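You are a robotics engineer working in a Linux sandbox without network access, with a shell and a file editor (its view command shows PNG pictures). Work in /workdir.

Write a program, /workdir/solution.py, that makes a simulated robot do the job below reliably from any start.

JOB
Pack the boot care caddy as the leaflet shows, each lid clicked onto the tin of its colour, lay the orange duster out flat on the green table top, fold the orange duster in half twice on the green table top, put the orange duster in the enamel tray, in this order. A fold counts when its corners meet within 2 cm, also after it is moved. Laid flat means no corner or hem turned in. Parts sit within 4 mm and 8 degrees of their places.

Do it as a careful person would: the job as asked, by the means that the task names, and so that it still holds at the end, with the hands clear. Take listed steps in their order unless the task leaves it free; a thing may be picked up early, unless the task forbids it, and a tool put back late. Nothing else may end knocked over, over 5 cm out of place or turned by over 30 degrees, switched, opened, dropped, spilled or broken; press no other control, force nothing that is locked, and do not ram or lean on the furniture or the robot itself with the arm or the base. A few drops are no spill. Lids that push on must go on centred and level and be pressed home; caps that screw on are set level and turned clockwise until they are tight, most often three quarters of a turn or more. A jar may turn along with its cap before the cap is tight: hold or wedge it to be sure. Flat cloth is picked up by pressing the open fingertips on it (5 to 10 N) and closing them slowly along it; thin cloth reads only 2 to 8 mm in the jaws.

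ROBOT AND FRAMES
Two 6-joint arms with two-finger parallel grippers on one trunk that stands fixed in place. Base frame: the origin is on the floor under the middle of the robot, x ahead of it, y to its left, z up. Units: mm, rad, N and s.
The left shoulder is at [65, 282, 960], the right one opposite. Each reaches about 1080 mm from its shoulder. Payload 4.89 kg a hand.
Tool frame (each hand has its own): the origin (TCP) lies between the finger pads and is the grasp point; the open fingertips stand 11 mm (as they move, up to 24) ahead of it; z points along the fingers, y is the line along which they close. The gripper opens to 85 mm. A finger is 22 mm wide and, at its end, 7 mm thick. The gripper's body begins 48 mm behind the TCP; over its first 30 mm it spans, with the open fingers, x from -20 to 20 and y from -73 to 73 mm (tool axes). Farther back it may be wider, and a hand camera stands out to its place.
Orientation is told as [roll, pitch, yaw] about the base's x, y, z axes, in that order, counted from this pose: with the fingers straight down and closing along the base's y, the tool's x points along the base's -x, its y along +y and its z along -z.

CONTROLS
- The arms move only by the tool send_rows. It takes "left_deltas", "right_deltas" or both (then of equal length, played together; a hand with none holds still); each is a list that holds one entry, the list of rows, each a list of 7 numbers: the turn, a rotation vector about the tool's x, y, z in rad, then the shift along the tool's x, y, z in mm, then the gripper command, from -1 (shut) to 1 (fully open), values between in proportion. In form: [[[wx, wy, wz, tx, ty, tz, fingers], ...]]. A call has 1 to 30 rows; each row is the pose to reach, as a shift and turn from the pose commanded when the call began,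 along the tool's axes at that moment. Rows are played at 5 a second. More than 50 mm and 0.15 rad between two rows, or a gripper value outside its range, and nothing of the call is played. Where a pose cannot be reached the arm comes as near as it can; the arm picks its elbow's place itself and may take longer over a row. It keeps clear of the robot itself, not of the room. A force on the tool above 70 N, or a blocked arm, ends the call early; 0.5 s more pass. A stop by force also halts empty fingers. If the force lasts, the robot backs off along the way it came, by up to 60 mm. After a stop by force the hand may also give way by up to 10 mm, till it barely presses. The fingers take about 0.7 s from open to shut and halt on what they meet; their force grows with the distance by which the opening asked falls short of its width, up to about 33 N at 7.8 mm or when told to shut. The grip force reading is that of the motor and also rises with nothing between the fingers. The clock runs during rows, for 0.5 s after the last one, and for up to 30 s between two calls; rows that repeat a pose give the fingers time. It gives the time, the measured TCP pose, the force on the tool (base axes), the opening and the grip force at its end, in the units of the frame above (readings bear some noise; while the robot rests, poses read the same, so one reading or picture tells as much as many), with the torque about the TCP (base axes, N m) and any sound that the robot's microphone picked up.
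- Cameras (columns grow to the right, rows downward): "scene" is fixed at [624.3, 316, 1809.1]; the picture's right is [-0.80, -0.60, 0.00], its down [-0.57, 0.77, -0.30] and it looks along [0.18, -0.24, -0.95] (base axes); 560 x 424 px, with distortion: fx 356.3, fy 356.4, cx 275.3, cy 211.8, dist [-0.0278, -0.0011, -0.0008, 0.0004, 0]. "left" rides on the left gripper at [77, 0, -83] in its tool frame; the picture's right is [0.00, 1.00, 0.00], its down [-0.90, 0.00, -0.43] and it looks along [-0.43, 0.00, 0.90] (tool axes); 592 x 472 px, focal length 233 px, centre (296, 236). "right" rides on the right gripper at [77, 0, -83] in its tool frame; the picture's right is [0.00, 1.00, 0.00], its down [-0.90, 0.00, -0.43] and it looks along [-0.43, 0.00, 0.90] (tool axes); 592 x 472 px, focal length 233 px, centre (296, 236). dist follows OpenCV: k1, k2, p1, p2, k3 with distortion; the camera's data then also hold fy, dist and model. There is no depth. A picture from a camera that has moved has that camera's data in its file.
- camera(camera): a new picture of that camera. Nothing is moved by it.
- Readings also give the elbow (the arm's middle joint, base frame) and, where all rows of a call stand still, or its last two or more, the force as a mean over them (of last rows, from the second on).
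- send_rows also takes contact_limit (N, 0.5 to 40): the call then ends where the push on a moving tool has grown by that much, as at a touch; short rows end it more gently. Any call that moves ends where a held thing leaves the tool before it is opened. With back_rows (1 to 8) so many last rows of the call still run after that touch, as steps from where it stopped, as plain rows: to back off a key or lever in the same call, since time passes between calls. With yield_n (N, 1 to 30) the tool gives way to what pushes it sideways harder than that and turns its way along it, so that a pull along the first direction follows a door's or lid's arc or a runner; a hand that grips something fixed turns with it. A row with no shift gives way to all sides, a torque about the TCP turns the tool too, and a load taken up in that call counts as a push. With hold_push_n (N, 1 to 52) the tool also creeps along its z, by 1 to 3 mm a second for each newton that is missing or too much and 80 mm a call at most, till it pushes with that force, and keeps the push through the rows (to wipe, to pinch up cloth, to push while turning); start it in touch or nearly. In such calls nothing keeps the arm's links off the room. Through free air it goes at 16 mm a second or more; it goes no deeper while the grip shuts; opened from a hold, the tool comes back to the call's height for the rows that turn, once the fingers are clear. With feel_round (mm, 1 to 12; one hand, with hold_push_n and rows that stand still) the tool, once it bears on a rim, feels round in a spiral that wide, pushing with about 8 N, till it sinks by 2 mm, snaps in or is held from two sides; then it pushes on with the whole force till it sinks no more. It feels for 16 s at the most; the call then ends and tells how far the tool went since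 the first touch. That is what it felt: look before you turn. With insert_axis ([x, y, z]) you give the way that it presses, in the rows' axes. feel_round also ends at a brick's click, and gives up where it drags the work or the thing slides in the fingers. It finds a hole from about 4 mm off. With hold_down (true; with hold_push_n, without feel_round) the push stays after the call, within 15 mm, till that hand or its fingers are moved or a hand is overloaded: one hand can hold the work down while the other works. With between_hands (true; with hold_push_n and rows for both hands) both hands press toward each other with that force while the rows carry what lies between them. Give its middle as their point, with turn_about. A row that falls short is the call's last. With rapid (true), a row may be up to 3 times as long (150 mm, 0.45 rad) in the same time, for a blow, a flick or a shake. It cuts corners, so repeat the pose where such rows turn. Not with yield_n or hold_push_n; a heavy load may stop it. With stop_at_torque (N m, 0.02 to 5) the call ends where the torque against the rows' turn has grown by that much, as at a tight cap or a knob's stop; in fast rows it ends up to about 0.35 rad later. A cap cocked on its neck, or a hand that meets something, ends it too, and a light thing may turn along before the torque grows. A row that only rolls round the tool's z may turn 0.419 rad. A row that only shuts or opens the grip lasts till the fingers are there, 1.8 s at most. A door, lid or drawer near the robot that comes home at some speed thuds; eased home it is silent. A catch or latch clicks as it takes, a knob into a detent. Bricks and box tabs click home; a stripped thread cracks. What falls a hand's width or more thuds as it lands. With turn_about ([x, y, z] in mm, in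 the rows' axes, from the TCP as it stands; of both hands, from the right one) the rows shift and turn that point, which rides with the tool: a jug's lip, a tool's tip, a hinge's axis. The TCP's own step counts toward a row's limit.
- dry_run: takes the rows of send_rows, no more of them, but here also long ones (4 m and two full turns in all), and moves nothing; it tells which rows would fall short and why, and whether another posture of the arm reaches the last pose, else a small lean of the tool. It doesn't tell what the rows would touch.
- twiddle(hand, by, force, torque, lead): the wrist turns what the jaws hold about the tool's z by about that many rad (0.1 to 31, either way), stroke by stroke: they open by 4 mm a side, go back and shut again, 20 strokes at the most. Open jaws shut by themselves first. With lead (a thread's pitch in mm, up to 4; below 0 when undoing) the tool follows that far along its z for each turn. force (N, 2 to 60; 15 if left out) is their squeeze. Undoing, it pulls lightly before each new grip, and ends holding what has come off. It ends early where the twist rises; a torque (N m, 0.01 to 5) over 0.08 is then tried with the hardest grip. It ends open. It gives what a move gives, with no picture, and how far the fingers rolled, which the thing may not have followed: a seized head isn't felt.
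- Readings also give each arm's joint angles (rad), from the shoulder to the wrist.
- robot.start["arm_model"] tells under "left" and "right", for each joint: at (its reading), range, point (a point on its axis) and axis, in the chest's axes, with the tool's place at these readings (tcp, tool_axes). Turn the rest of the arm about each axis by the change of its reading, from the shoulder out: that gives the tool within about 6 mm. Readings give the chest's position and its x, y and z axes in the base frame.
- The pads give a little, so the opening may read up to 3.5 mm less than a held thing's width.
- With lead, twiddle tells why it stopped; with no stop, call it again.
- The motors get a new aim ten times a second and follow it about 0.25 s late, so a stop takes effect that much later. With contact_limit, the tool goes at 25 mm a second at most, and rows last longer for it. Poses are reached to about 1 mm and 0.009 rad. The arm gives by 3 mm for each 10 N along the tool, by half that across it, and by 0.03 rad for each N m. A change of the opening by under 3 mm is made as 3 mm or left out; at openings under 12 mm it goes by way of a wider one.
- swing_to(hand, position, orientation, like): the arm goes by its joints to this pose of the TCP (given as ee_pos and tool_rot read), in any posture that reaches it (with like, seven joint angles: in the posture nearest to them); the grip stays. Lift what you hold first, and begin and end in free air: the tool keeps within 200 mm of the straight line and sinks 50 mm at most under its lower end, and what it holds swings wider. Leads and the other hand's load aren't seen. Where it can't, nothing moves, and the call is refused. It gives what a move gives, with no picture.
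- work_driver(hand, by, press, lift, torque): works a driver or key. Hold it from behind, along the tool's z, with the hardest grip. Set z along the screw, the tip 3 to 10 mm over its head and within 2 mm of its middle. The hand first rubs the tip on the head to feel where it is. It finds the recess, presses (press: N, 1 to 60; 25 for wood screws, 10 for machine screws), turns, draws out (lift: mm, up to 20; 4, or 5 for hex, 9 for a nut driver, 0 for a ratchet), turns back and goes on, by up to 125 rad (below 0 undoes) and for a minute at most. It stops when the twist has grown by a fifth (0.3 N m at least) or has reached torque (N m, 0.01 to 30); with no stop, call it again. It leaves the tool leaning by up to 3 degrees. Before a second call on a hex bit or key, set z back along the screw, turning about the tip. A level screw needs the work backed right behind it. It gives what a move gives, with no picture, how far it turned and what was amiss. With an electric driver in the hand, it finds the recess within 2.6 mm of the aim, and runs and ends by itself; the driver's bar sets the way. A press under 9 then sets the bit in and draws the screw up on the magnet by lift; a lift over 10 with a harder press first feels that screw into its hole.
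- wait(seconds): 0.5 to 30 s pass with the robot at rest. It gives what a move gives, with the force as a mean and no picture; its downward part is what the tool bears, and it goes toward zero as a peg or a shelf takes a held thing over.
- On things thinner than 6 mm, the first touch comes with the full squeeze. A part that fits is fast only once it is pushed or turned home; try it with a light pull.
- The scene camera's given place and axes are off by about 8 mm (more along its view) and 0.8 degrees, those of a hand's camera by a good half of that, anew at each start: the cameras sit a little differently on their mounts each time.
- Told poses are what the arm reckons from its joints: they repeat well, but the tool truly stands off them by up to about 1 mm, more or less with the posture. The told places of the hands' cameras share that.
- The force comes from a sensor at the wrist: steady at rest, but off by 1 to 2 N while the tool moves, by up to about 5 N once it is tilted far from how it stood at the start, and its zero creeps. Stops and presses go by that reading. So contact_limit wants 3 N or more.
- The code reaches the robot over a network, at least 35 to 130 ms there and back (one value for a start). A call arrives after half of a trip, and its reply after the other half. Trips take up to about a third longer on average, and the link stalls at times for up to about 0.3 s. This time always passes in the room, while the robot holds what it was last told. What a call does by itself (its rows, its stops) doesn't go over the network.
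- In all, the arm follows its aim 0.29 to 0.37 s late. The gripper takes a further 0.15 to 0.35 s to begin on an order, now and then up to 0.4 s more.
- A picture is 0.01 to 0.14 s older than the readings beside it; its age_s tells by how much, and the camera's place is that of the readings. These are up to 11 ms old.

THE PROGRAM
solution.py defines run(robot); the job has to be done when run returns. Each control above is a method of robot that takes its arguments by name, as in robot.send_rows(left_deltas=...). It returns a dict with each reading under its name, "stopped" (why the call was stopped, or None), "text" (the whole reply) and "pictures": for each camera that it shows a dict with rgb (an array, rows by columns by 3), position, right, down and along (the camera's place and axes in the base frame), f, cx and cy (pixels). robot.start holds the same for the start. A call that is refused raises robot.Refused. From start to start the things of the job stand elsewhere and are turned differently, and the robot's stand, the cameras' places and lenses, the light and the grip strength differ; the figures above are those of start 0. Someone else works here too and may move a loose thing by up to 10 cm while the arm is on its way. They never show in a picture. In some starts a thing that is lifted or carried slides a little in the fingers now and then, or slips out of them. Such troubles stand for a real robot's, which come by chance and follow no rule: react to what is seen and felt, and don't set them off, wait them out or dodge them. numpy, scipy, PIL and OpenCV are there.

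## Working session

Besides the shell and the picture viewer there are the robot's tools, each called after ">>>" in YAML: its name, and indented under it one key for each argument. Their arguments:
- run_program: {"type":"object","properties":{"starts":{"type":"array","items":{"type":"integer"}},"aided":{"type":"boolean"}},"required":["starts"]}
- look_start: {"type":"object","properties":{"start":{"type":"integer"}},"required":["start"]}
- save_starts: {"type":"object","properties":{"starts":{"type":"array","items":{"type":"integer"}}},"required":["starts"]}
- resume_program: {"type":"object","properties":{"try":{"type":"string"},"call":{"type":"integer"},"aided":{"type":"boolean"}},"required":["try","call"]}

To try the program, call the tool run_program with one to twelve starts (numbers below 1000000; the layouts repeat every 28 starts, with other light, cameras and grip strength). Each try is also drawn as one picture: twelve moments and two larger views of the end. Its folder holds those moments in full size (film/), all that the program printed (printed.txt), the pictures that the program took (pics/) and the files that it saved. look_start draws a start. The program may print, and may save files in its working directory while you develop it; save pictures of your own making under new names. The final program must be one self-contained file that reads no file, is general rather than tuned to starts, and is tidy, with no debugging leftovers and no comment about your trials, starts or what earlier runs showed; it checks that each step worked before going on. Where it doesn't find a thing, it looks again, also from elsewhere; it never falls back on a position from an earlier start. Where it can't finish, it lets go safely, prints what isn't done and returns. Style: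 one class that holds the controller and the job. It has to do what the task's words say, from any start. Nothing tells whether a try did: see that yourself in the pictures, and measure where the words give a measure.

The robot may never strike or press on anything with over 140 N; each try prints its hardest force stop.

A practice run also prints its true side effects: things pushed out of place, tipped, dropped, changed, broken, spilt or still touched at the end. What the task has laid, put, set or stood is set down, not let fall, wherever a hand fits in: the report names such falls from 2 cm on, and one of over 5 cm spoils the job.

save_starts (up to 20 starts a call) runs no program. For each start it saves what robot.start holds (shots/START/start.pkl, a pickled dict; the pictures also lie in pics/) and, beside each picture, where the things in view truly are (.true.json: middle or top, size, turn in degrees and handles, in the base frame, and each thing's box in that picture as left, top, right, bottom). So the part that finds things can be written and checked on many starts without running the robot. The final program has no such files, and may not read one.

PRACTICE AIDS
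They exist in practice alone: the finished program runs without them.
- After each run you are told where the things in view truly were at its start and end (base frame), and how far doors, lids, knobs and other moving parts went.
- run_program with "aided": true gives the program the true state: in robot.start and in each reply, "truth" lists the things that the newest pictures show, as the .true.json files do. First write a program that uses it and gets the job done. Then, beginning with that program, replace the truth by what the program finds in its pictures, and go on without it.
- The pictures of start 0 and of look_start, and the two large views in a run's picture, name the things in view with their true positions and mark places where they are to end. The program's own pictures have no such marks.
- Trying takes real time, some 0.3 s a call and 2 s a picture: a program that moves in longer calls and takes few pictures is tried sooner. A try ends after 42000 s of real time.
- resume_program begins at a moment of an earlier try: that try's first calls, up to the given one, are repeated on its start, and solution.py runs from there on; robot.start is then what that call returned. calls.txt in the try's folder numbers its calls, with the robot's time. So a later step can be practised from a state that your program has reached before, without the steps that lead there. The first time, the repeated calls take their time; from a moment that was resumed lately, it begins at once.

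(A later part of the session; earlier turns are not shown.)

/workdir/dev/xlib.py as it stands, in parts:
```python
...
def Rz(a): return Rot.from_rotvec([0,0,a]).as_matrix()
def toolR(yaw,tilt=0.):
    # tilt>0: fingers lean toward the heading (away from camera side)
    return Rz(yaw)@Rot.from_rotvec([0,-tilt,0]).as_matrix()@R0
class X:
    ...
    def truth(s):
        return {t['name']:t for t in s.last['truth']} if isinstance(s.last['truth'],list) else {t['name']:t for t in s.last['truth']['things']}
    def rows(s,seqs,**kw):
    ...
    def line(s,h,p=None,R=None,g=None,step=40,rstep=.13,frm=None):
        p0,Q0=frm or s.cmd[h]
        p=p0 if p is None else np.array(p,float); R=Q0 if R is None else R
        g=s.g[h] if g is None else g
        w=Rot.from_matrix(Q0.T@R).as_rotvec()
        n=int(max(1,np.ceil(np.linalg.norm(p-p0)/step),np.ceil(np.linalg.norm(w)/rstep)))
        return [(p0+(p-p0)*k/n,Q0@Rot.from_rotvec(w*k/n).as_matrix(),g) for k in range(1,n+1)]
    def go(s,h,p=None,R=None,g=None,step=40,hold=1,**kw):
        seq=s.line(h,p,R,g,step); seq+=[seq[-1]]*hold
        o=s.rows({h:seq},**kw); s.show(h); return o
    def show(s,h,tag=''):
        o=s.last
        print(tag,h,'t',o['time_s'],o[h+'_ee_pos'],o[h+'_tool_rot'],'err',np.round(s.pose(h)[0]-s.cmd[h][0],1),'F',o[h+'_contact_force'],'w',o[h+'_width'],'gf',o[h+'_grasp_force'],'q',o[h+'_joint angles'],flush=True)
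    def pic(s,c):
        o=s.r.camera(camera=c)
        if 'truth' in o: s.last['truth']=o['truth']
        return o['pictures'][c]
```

View /workdir/v/a.png

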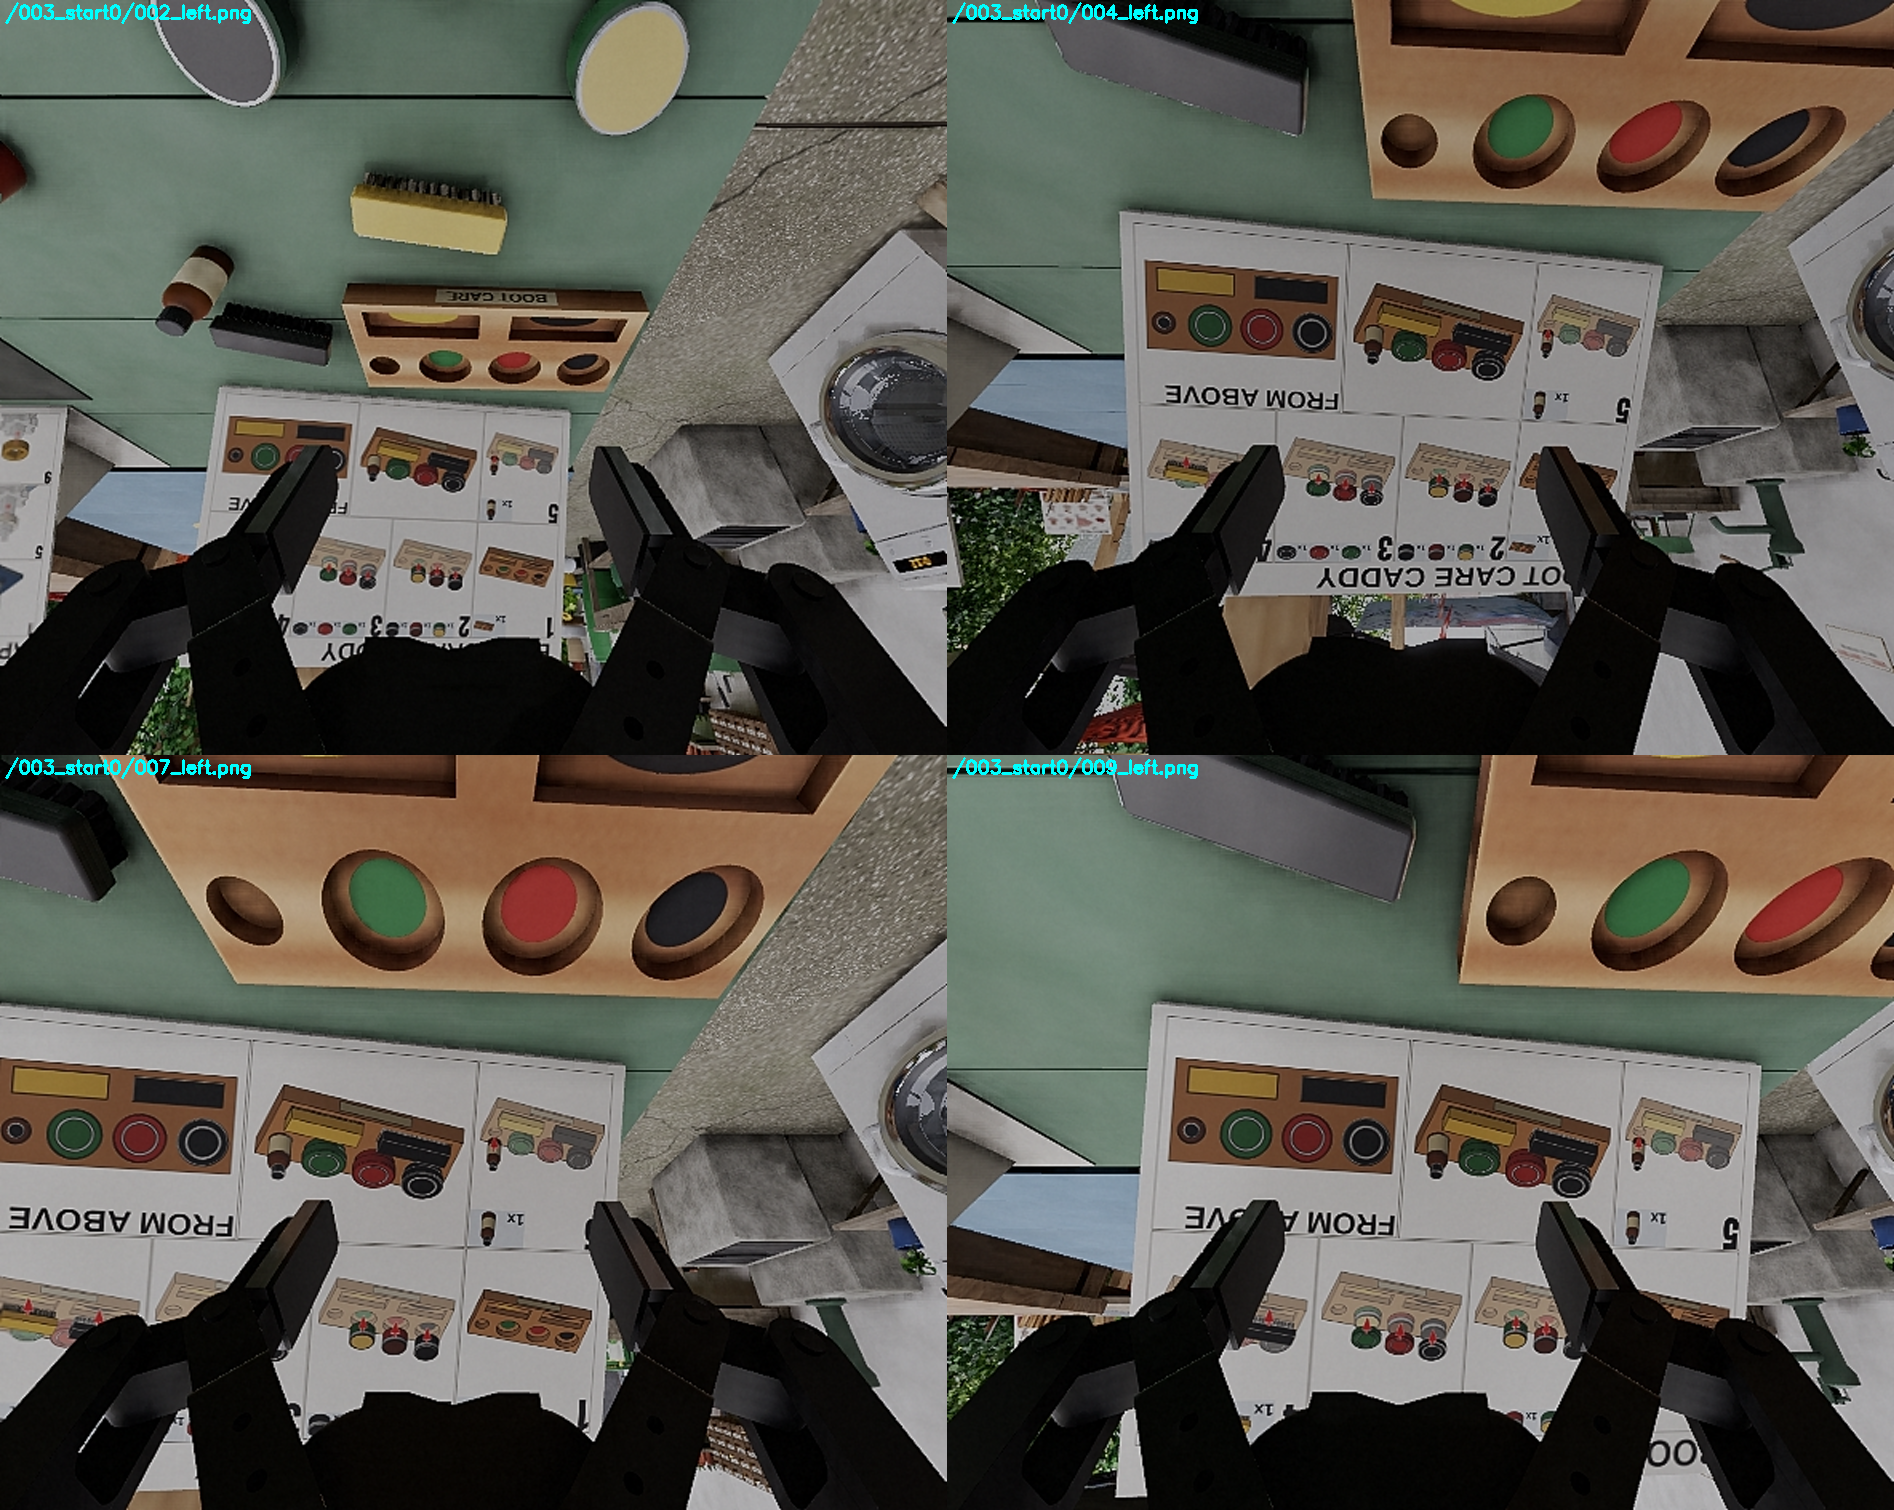

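View /workdir/v/b.png

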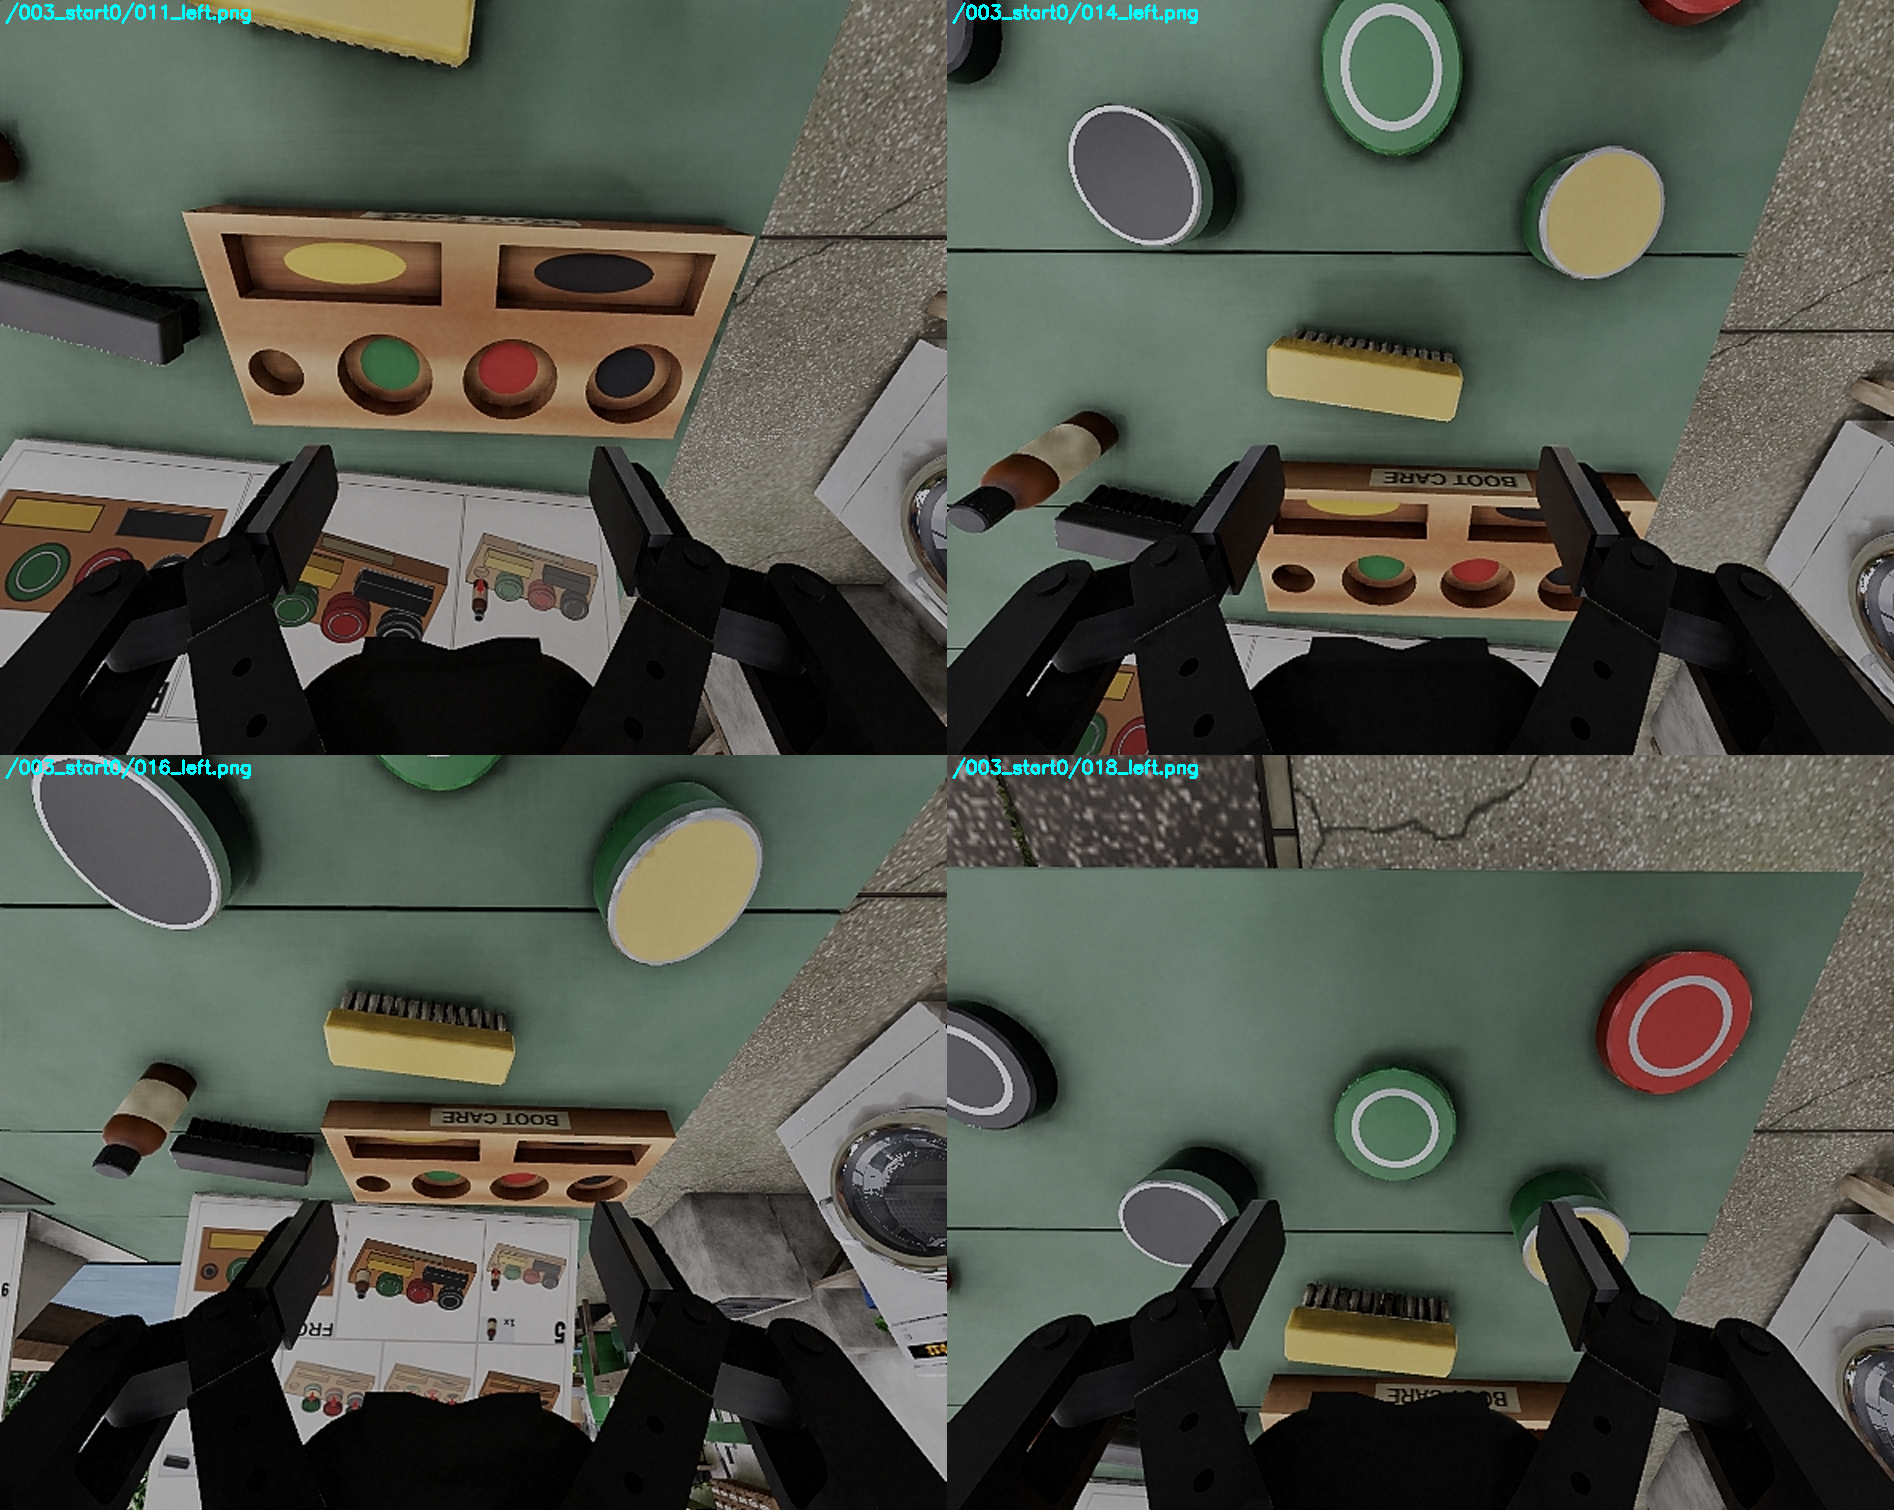

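View /workdir/v/c.png

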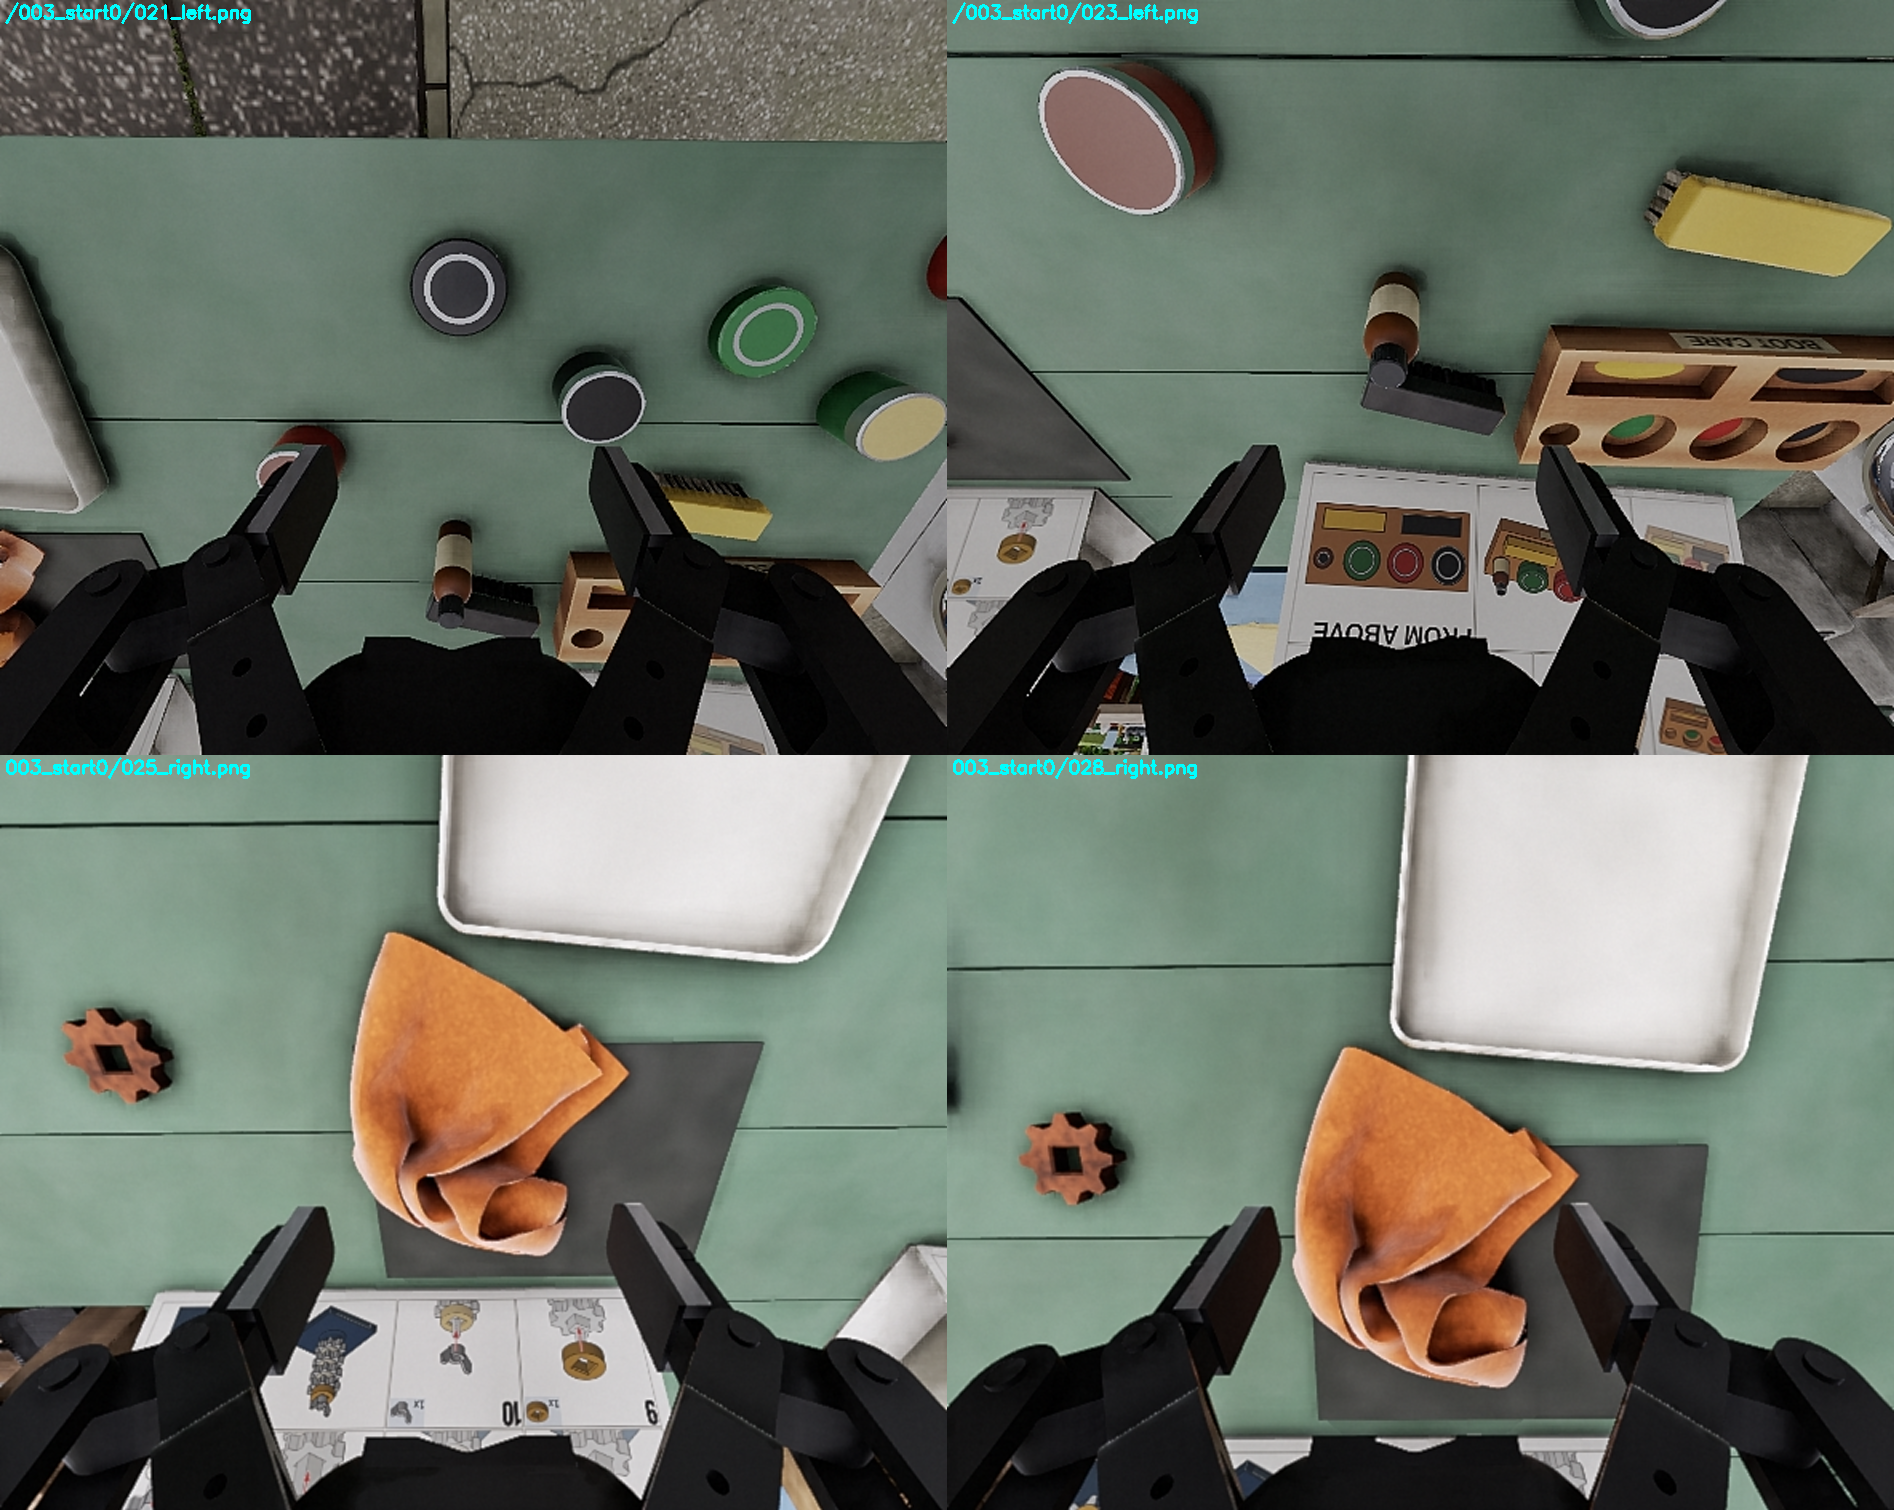

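```bash
cd /workdir; cat > dev/ut.py <<'E'
import json,cv2,numpy as np,pickle
def load(path):
    d=json.load(open(path[:-4]+'.json')); 
    for k in('position','right','down','along','dist'):
        if k in d: d[k]=np.array(d[k],float)
    d['rgb']=cv2.imread(path)[:,:,::-1].copy(); return d
def proj(p,P):
    P=np.asarray(P,float)-p['position']
    z=P@p['along']; x=P@p['right']/z; y=P@p['down']/z
    if 'dist' in p:
        k1,k2,p1,p2,k3=p['dist']; r=x*x+y*y; f=1+k1*r+k2*r*r+k3*r**3
        x,y=x*f+2*p1*x*y+p2*(r+2*x*x),y*f+p1*(r+2*y*y)+2*p2*x*y
    return np.stack([p['cx']+p['f']*x,p['cy']+p.get('fy',p['f'])*y],-1)
def rect(p,c,size,z,res=1.,yaw=0.):
    w,h=int(size[0]/res),int(size[1]/res)
    u,v=np.meshgrid((np.arange(w)-(w-1)/2)*res,-(np.arange(h)-(h-1)/2)*res)
    P=np.stack([c[0]+np.cos(yaw)*u-np.sin(yaw)*v,c[1]+np.sin(yaw)*u+np.cos(yaw)*v,np.full(u.shape,z)],-1)
    m=proj(p,P).astype(np.float32)
    return cv2.remap(p['rgb'],m[...,0],m[...,1],cv2.INTER_CUBIC)
def save(n,im): cv2.imwrite(n,im[:,:,::-1] if im.ndim==3 else im)
E
python3 - <<'E'
import sys; sys.path.insert(0,'dev')
from ut import *
P='runs/003_start0/pics/'
a=cv2.imread(P+'009_left.png')[150:440,100:530][::-1,::-1]
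b=cv2.imread(P+'007_left.png')[150:440,0:430][::-1,::-1]
cv2.imwrite('v/a.png',cv2.resize(np.vstack([a,b]),None,fx=3.5,fy=3.5,interpolation=cv2.INTER_CUBIC))
ims=[]
for n in ['011','007','002']:
    im=rect(load(P+n+'_left.png'),[956,351],(300,160),766,0.25,np.radians(-92))
    for k in range(-150,151,10):
        cv2.line(im,(600+4*k,0),(600+4*k,10 if k%50 else 25),(0,255,255),1)
        cv2.line(im,(0,320+4*k),(10 if k%50 else 25,320+4*k),(0,255,255),1)
    ims.append(im)
save('v/b.png',np.vstack(ims))
E
```

```text
(no output)
```

View /workdir/v/a.png

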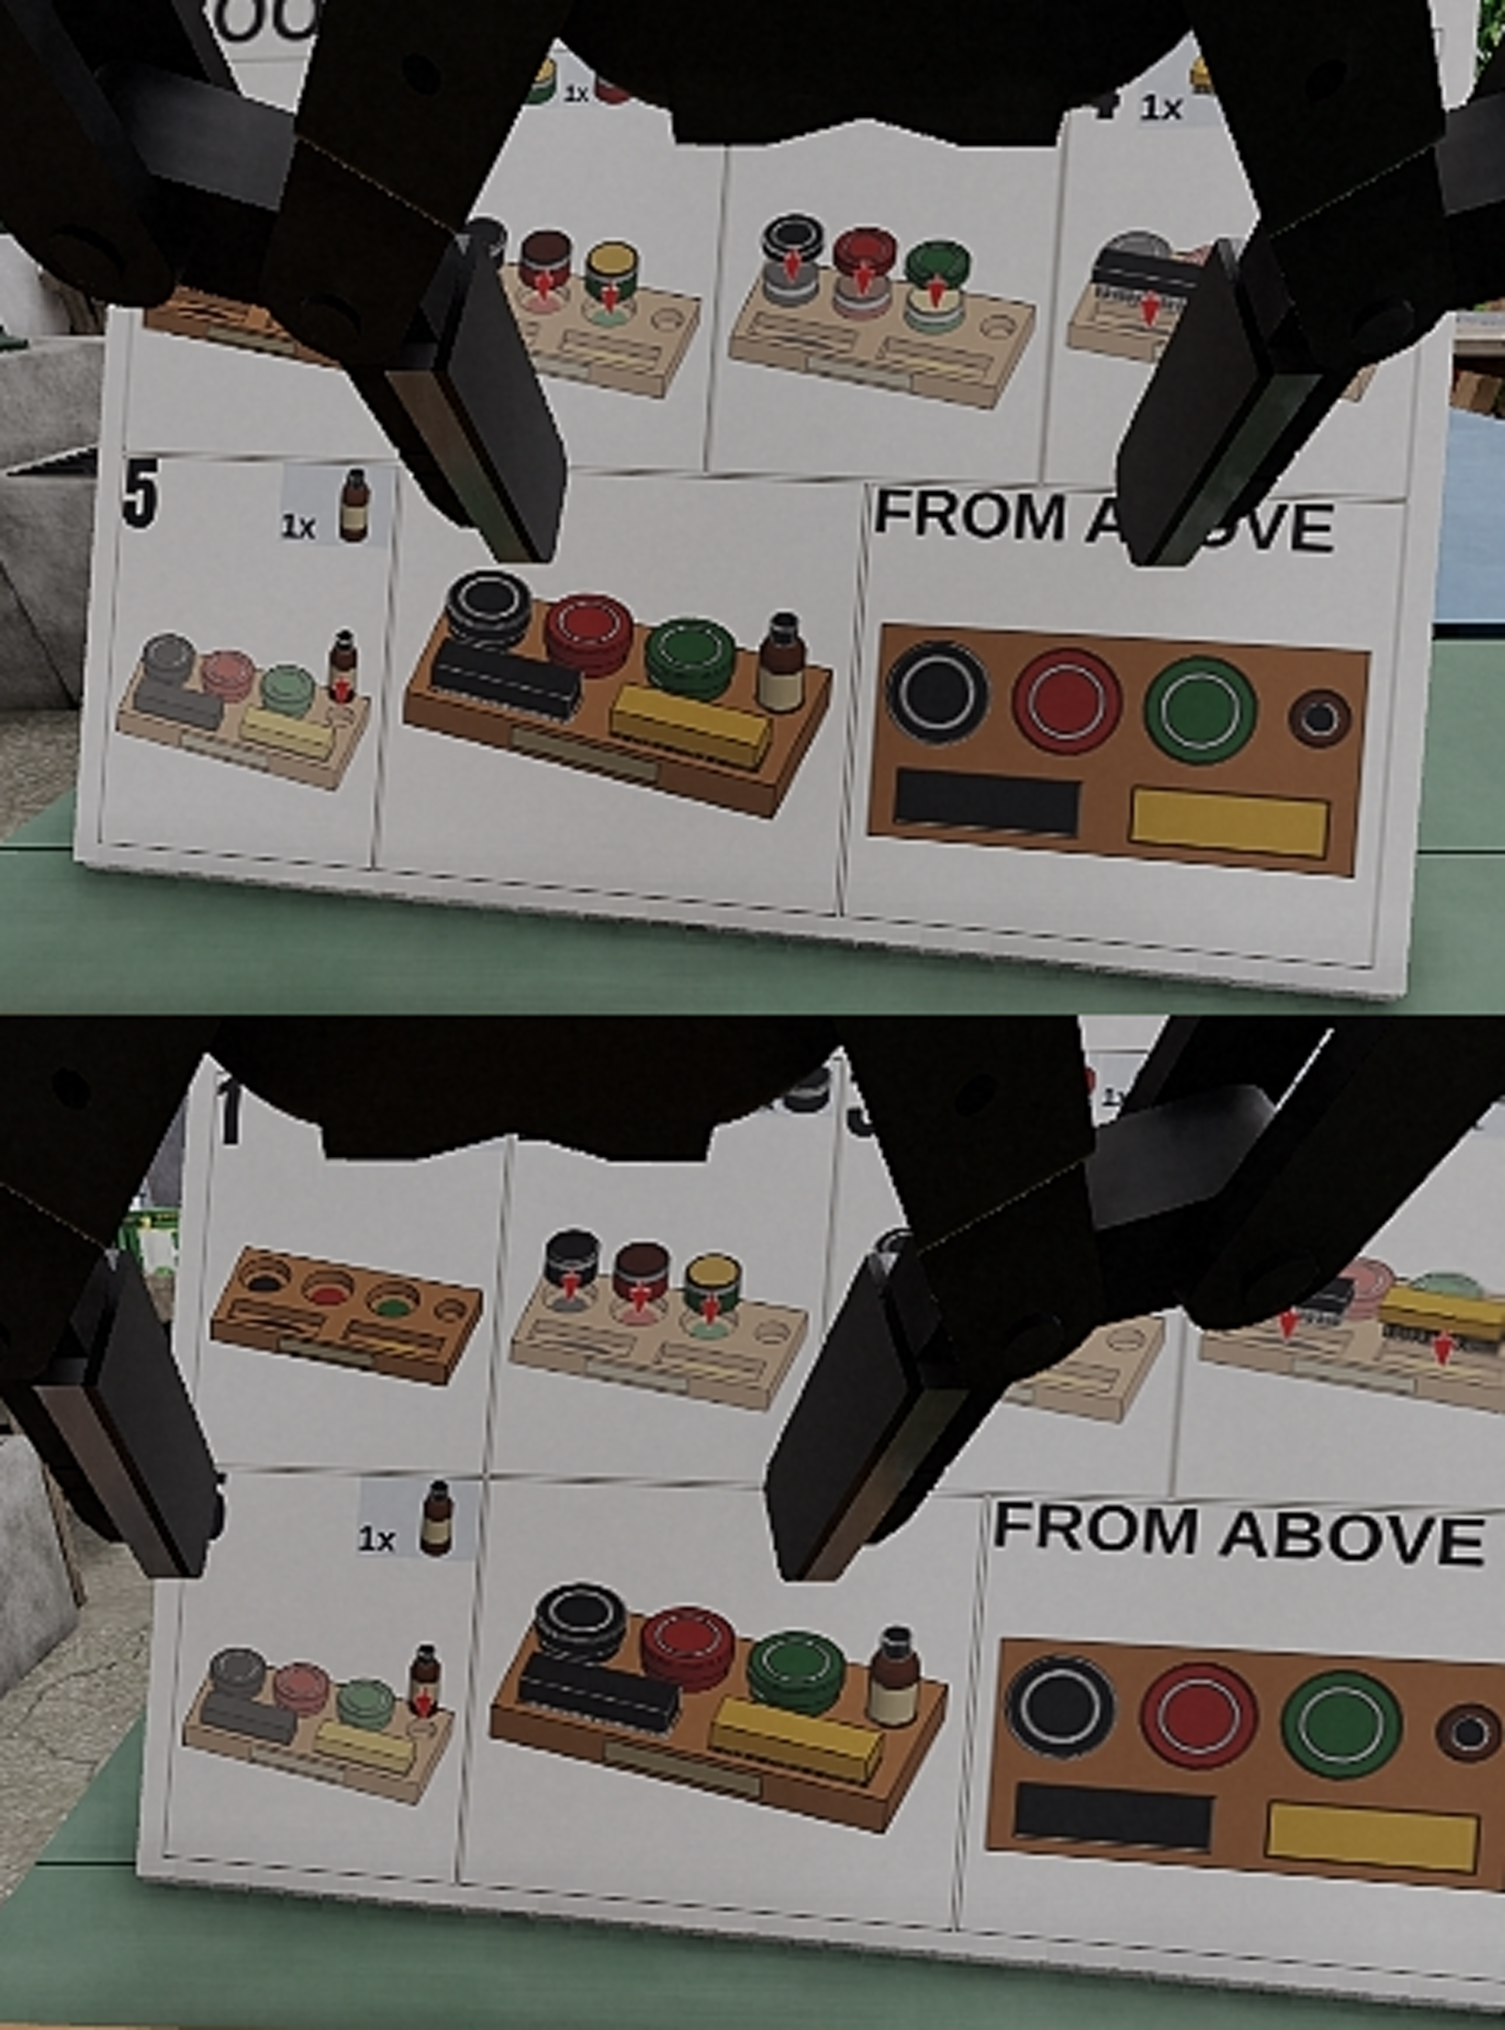

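View /workdir/v/b.png

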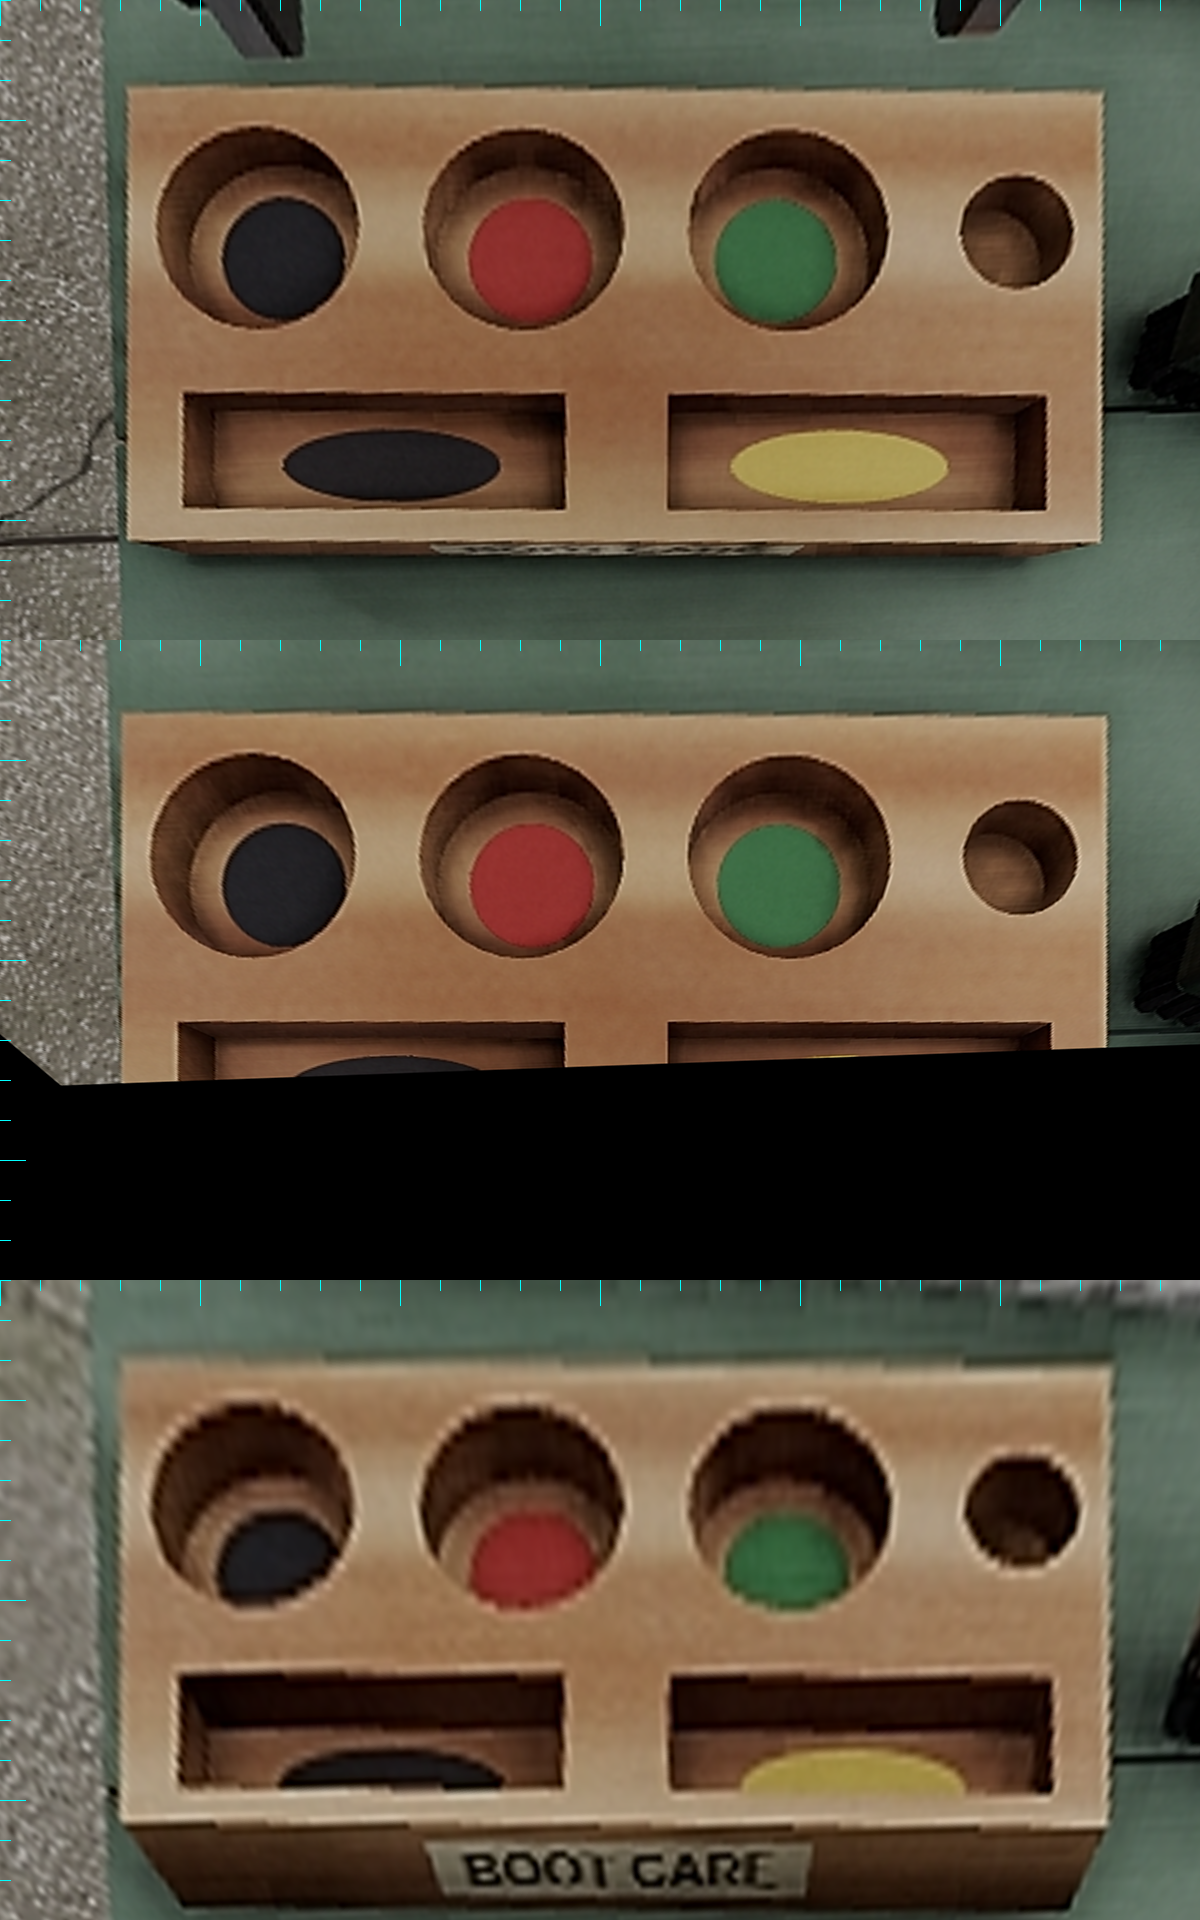

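```bash
cd /workdir; which gcc g++ cc clang; python3 -c "import numba" ; python3 --version; cat > dev/e2.py <<'E'
def run(robot):
    x=X(robot); t0=time.time()
    def D(tag):
        d=x.truth().get('orange duster'); print(tag,round(time.time()-t0),d,flush=True)
    D('start')
    x.go('right',[850,-330,850],toolR(0,0.1),g=0.2)
    x.go('right',[850,-330,760],toolR(0,0.1),contact_limit=6)
    x.pic('right'); D('down')
    x.go('right',[850,-330,745],toolR(0,0.1),contact_limit=6)
    p,R=x.cmd['right']
    o=x.rows({'right':[(p,R,g) for g in np.linspace(0.1,-1,10)]+[(p,R,-1)]*3},hold_push_n=6); x.show('right'); print(o['text'])
    x.pic('right'); D('shut')
    x.go('right',[850,-330,900],step=30); x.pic('right'); D('up')
    x.go('right',[800,-330,1200],step=30); x.pic('scene'); D('up')
    x.go('right',[750,-100,1200],toolR(0,0),step=30,hold=5); 
    x.go('left',[700,250,1020],Rz(-np.pi/2)@toolR(0,1.1)); x.pic('left'); D('hang')
    x.pic('scene'); x.pic('right'); D('hang')
    x.go('right',None,toolR(1.5,0),hold=3); x.pic('left'); D('hang')
    x.go('left',[600,300,1100],toolR(0,0))
    x.go('right',[950,-100,1100],toolR(0,0.4),step=30); 
    x.go('right',[900,-100,1000],toolR(0,0.3),step=20); x.pic('scene'); D('lay')
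    x.go('right',[620,-60,780],toolR(0,0),step=20); x.pic('scene'); D('lay')
    x.go('right',g=1,hold=5); x.go('right',[750,-60,1000]); x.pic('right'); D('end')
E
cat dev/xlib.py dev/e2.py > solution.py
```

```text
Python 3.13.15
which: no gcc in (/usr/local/sbin:/usr/local/bin:/usr/sbin:/usr/bin:/sbin:/bin)
which: no g++ in (/usr/local/sbin:/usr/local/bin:/usr/sbin:/usr/bin:/sbin:/bin)
which: no cc in (/usr/local/sbin:/usr/local/bin:/usr/sbin:/usr/bin:/sbin:/bin)
which: no clang in (/usr/local/sbin:/usr/local/bin:/usr/sbin:/usr/bin:/sbin:/bin)
Traceback (most recent call last):
  File "<string>", line 1, in <module>
    import numba
ModuleNotFoundError: No module named 'numba'
```

>>> run_program:
  starts: [8]
  aided: true

```text
start 8: the program ran to its end; ended at 49 s after 26 calls; force stops 0; side effects: none; picture: runs/004_start8/film.png
truly, at the start (base frame, mm): boot care caddy middle [949.0, 327.0, 753.0], turned 96.0 degrees; black polish tin middle [633.0, 337.0, 757.0], turned -168.0 degrees; red polish tin middle [725.0, 346.0, 757.0], turned -70.0 degrees; green polish tin middle [735.0, 449.0, 757.0], turned -96.0 degrees; black shoe brush middle [743.0, 214.0, 757.0], turned -82.0 degrees; yellow shoe brush middle [837.0, 425.0, 757.0], turned -105.0 degrees; leather oil bottle middle [737.0, 108.0, 777.0], turned 158.0 degrees; black tin lid middle [657.0, 263.0, 746.0], turned -90.0 degrees; red tin lid middle [652.0, 445.0, 746.0], turned -78.0 degrees; green tin lid middle [670.0, 185.0, 746.0], turned 5.0 degrees; orange duster middle [934.0, -309.0, 762.0], its own corners [[1014.0, -253.0, 749.0], [1022.0, -307.0, 744.0], [833.0, -292.0, 741.0], [912.0, -195.0, 745.0]], 30% lying open; green table top top [850.0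, -210.0, 740.0], turned -90.0 degrees; tray top [721.0, -296.0, 744.0], turned -94.0 degrees; enamel tray middle [721.0, -296.0, 752.0], turned -94.0 degrees
truly, at the end (base frame, mm): boot care caddy middle [949.0, 327.0, 753.0], turned 96.0 degrees; black polish tin middle [633.0, 337.0, 757.0], turned -168.0 degrees; red polish tin middle [725.0, 346.0, 757.0], turned -70.0 degrees; green polish tin middle [735.0, 449.0, 757.0], turned -96.0 degrees; black shoe brush middle [743.0, 214.0, 757.0], turned -82.0 degrees; yellow shoe brush middle [837.0, 425.0, 757.0], turned -105.0 degrees; leather oil bottle middle [737.0, 108.0, 777.0], turned 158.0 degrees; black tin lid middle [657.0, 263.0, 746.0], turned -90.0 degrees; red tin lid middle [652.0, 445.0, 746.0], turned -78.0 degrees; green tin lid middle [670.0, 185.0, 746.0], turned 5.0 degrees; orange duster middle [748.0, -75.0, 749.0], its own corners [[942.0, -75.0, 741.0], [811.0, -158.0, 750.0], [612.0, -88.0, 741.0], [794.0, -109.0, 741.0]], 42% lying open; green table top top [850.0, -210.0, 740.0], turned -90.0 degrees; tray top [721.0, -296.0, 744.0], turned -94.0 degrees; enamel tray middle [721.0, -296.0, 752.0], turned -94.0 degrees
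0, 973.0], [730.0, -91.0, 1144.0], [767.0, -113.0, 982.0]], 'lies_open': 0.11}
 right t 29.3 [748.4, -99.8, 1197.0] [-0.005, 0.0, 1.496] err [-1.6  0.2 -3. ] F [0.4, -0.1, 0.0] w 2.3 gf 36.9 q [0.258, 0.763, 0.0, 0.354, 1.122, 1.573, -1.237]
hang 286 {'name': 'orange duster', 'centre': [749.0, -71.0, 1059.0], 'corners': [[801.0, -43.0, 935.0], [775.0, -9.0, 899.0], [682.0, -98.0, 990.0], [743.0, -137.0, 1180.0]], 'top_z': 1195.0, 'own_corners': [[767.0, -12.0, 888.0], [779.0, -95.0, 971.0], [739.0, -119.0, 1143.0], [757.0, -78.0, 981.0]], 'lies_open': 0.11}
 left t 33.3 [599.5, 299.5, 1100.5] [0.0, -0.005, -0.003] err [-0.5 -0.5  0.5] F [1.4, 0.1, 0.0] w 85.0 gf 0.1 q [-0.026, 0.106, 0.0, 1.567, 1.679, 1.569, -0.03]
 right t 36.7 [947.8, -100.6, 1097.2] [0.004, -0.405, -0.002] err [-2.2 -0.6 -2.8] F [-0.1, -1.0, 1.2] w 2.3 gf 36.9 q [0.225, 1.133, 0.0, 0.072, 1.6, 1.655, 0.208]
 right t 38.7 [899.3, -100.1, 997.5] [-0.002, -0.305, 0.002] err [-0.7 -0.1 -2.5] F [-0.3, -0.7, 1.0] w 2.3 gf 36.4 q [0.234, 0.901, 0.0, 0.735, 1.934, 1.642, 0.222]
lay 400 {'name': 'orange duster', 'centre': [947.0, -96.0, 869.0], 'corners': [[1049.0, -111.0, 741.0], [1028.0, -73.0, 753.0], [867.0, -87.0, 972.0], [877.0, -109.0, 974.0]], 'top_z': 997.0, 'own_corners': [[1021.0, -116.0, 743.0], [926.0, -134.0, 781.0], [900.0, -88.0, 942.0], [938.0, -109.0, 790.0]], 'lies_open': 0.14}
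 right t 43.3 [619.8, -59.9, 776.1] [-0.003, -0.002, 0.0] err [-0.2  0.1 -3.9] F [0.1, 0.3, 0.0] w 2.3 gf 36.9 q [0.37, 0.684, 0.0, 1.649, 2.335, 1.574, 0.37]
lay 453 {'name': 'orange duster', 'centre': [748.0, -75.0, 750.0], 'corners': [[942.0, -75.0, 741.0], [854.0, 4.0, 750.0], [582.0, -60.0, 755.0], [610.0, -87.0, 749.0]], 'top_z': 774.0, 'own_corners': [[942.0, -75.0, 741.0], [811.0, -158.0, 751.0], [610.0, -87.0, 749.0], [794.0, -109.0, 741.0]], 'lies_open': 0.41}
 right t 46.2 [619.6, -60.0, 776.3] [-0.003, -0.002, 0.002] err [-0.4  0.  -3.7] F [-0.2, -0.1, 0.2] w 85.0 gf 0.1 q [0.37, 0.684, 0.0, 1.651, 2.335, 1.574, 0.368]
 right t 48.5 [748.9, -60.3, 996.7] [-0.003, -0.002, 0.002] err [-1.1 -0.3 -3.3] F [-0.1, 0.0, 0.0] w 85.0 gf 0.0 q [0.309, 0.707, 0.0, 0.977, 1.684, 1.574, 0.307]
end 475 {'name': 'orange duster', 'centre': [748.0, -75.0, 749.0], 'corners': [[942.0, -75.0, 741.0], [854.0, 4.0, 750.0], [572.0, -58.0, 754.0], [587.0, -76.0, 741.0]], 'top_z': 774.0, 'own_corners': [[942.0, -75.0, 741.0], [811.0, -158.0, 750.0], [612.0, -88.0, 741.0], [794.0, -109.0, 741.0]], 'lies_open': 0.42}
```

>>> save_starts:
  starts: [28,44,1012]

```text
shots/28: start.pkl, pics/000_scene.true.json, pics/000_right.true.json, pics/000_left.true.json
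shots/44: start.pkl, pics/000_scene.true.json, pics/000_right.true.json, pics/000_left.true.json
shots/1012: start.pkl, pics/000_scene.true.json, pics/000_right.true.json, pics/000_left.true.json
```

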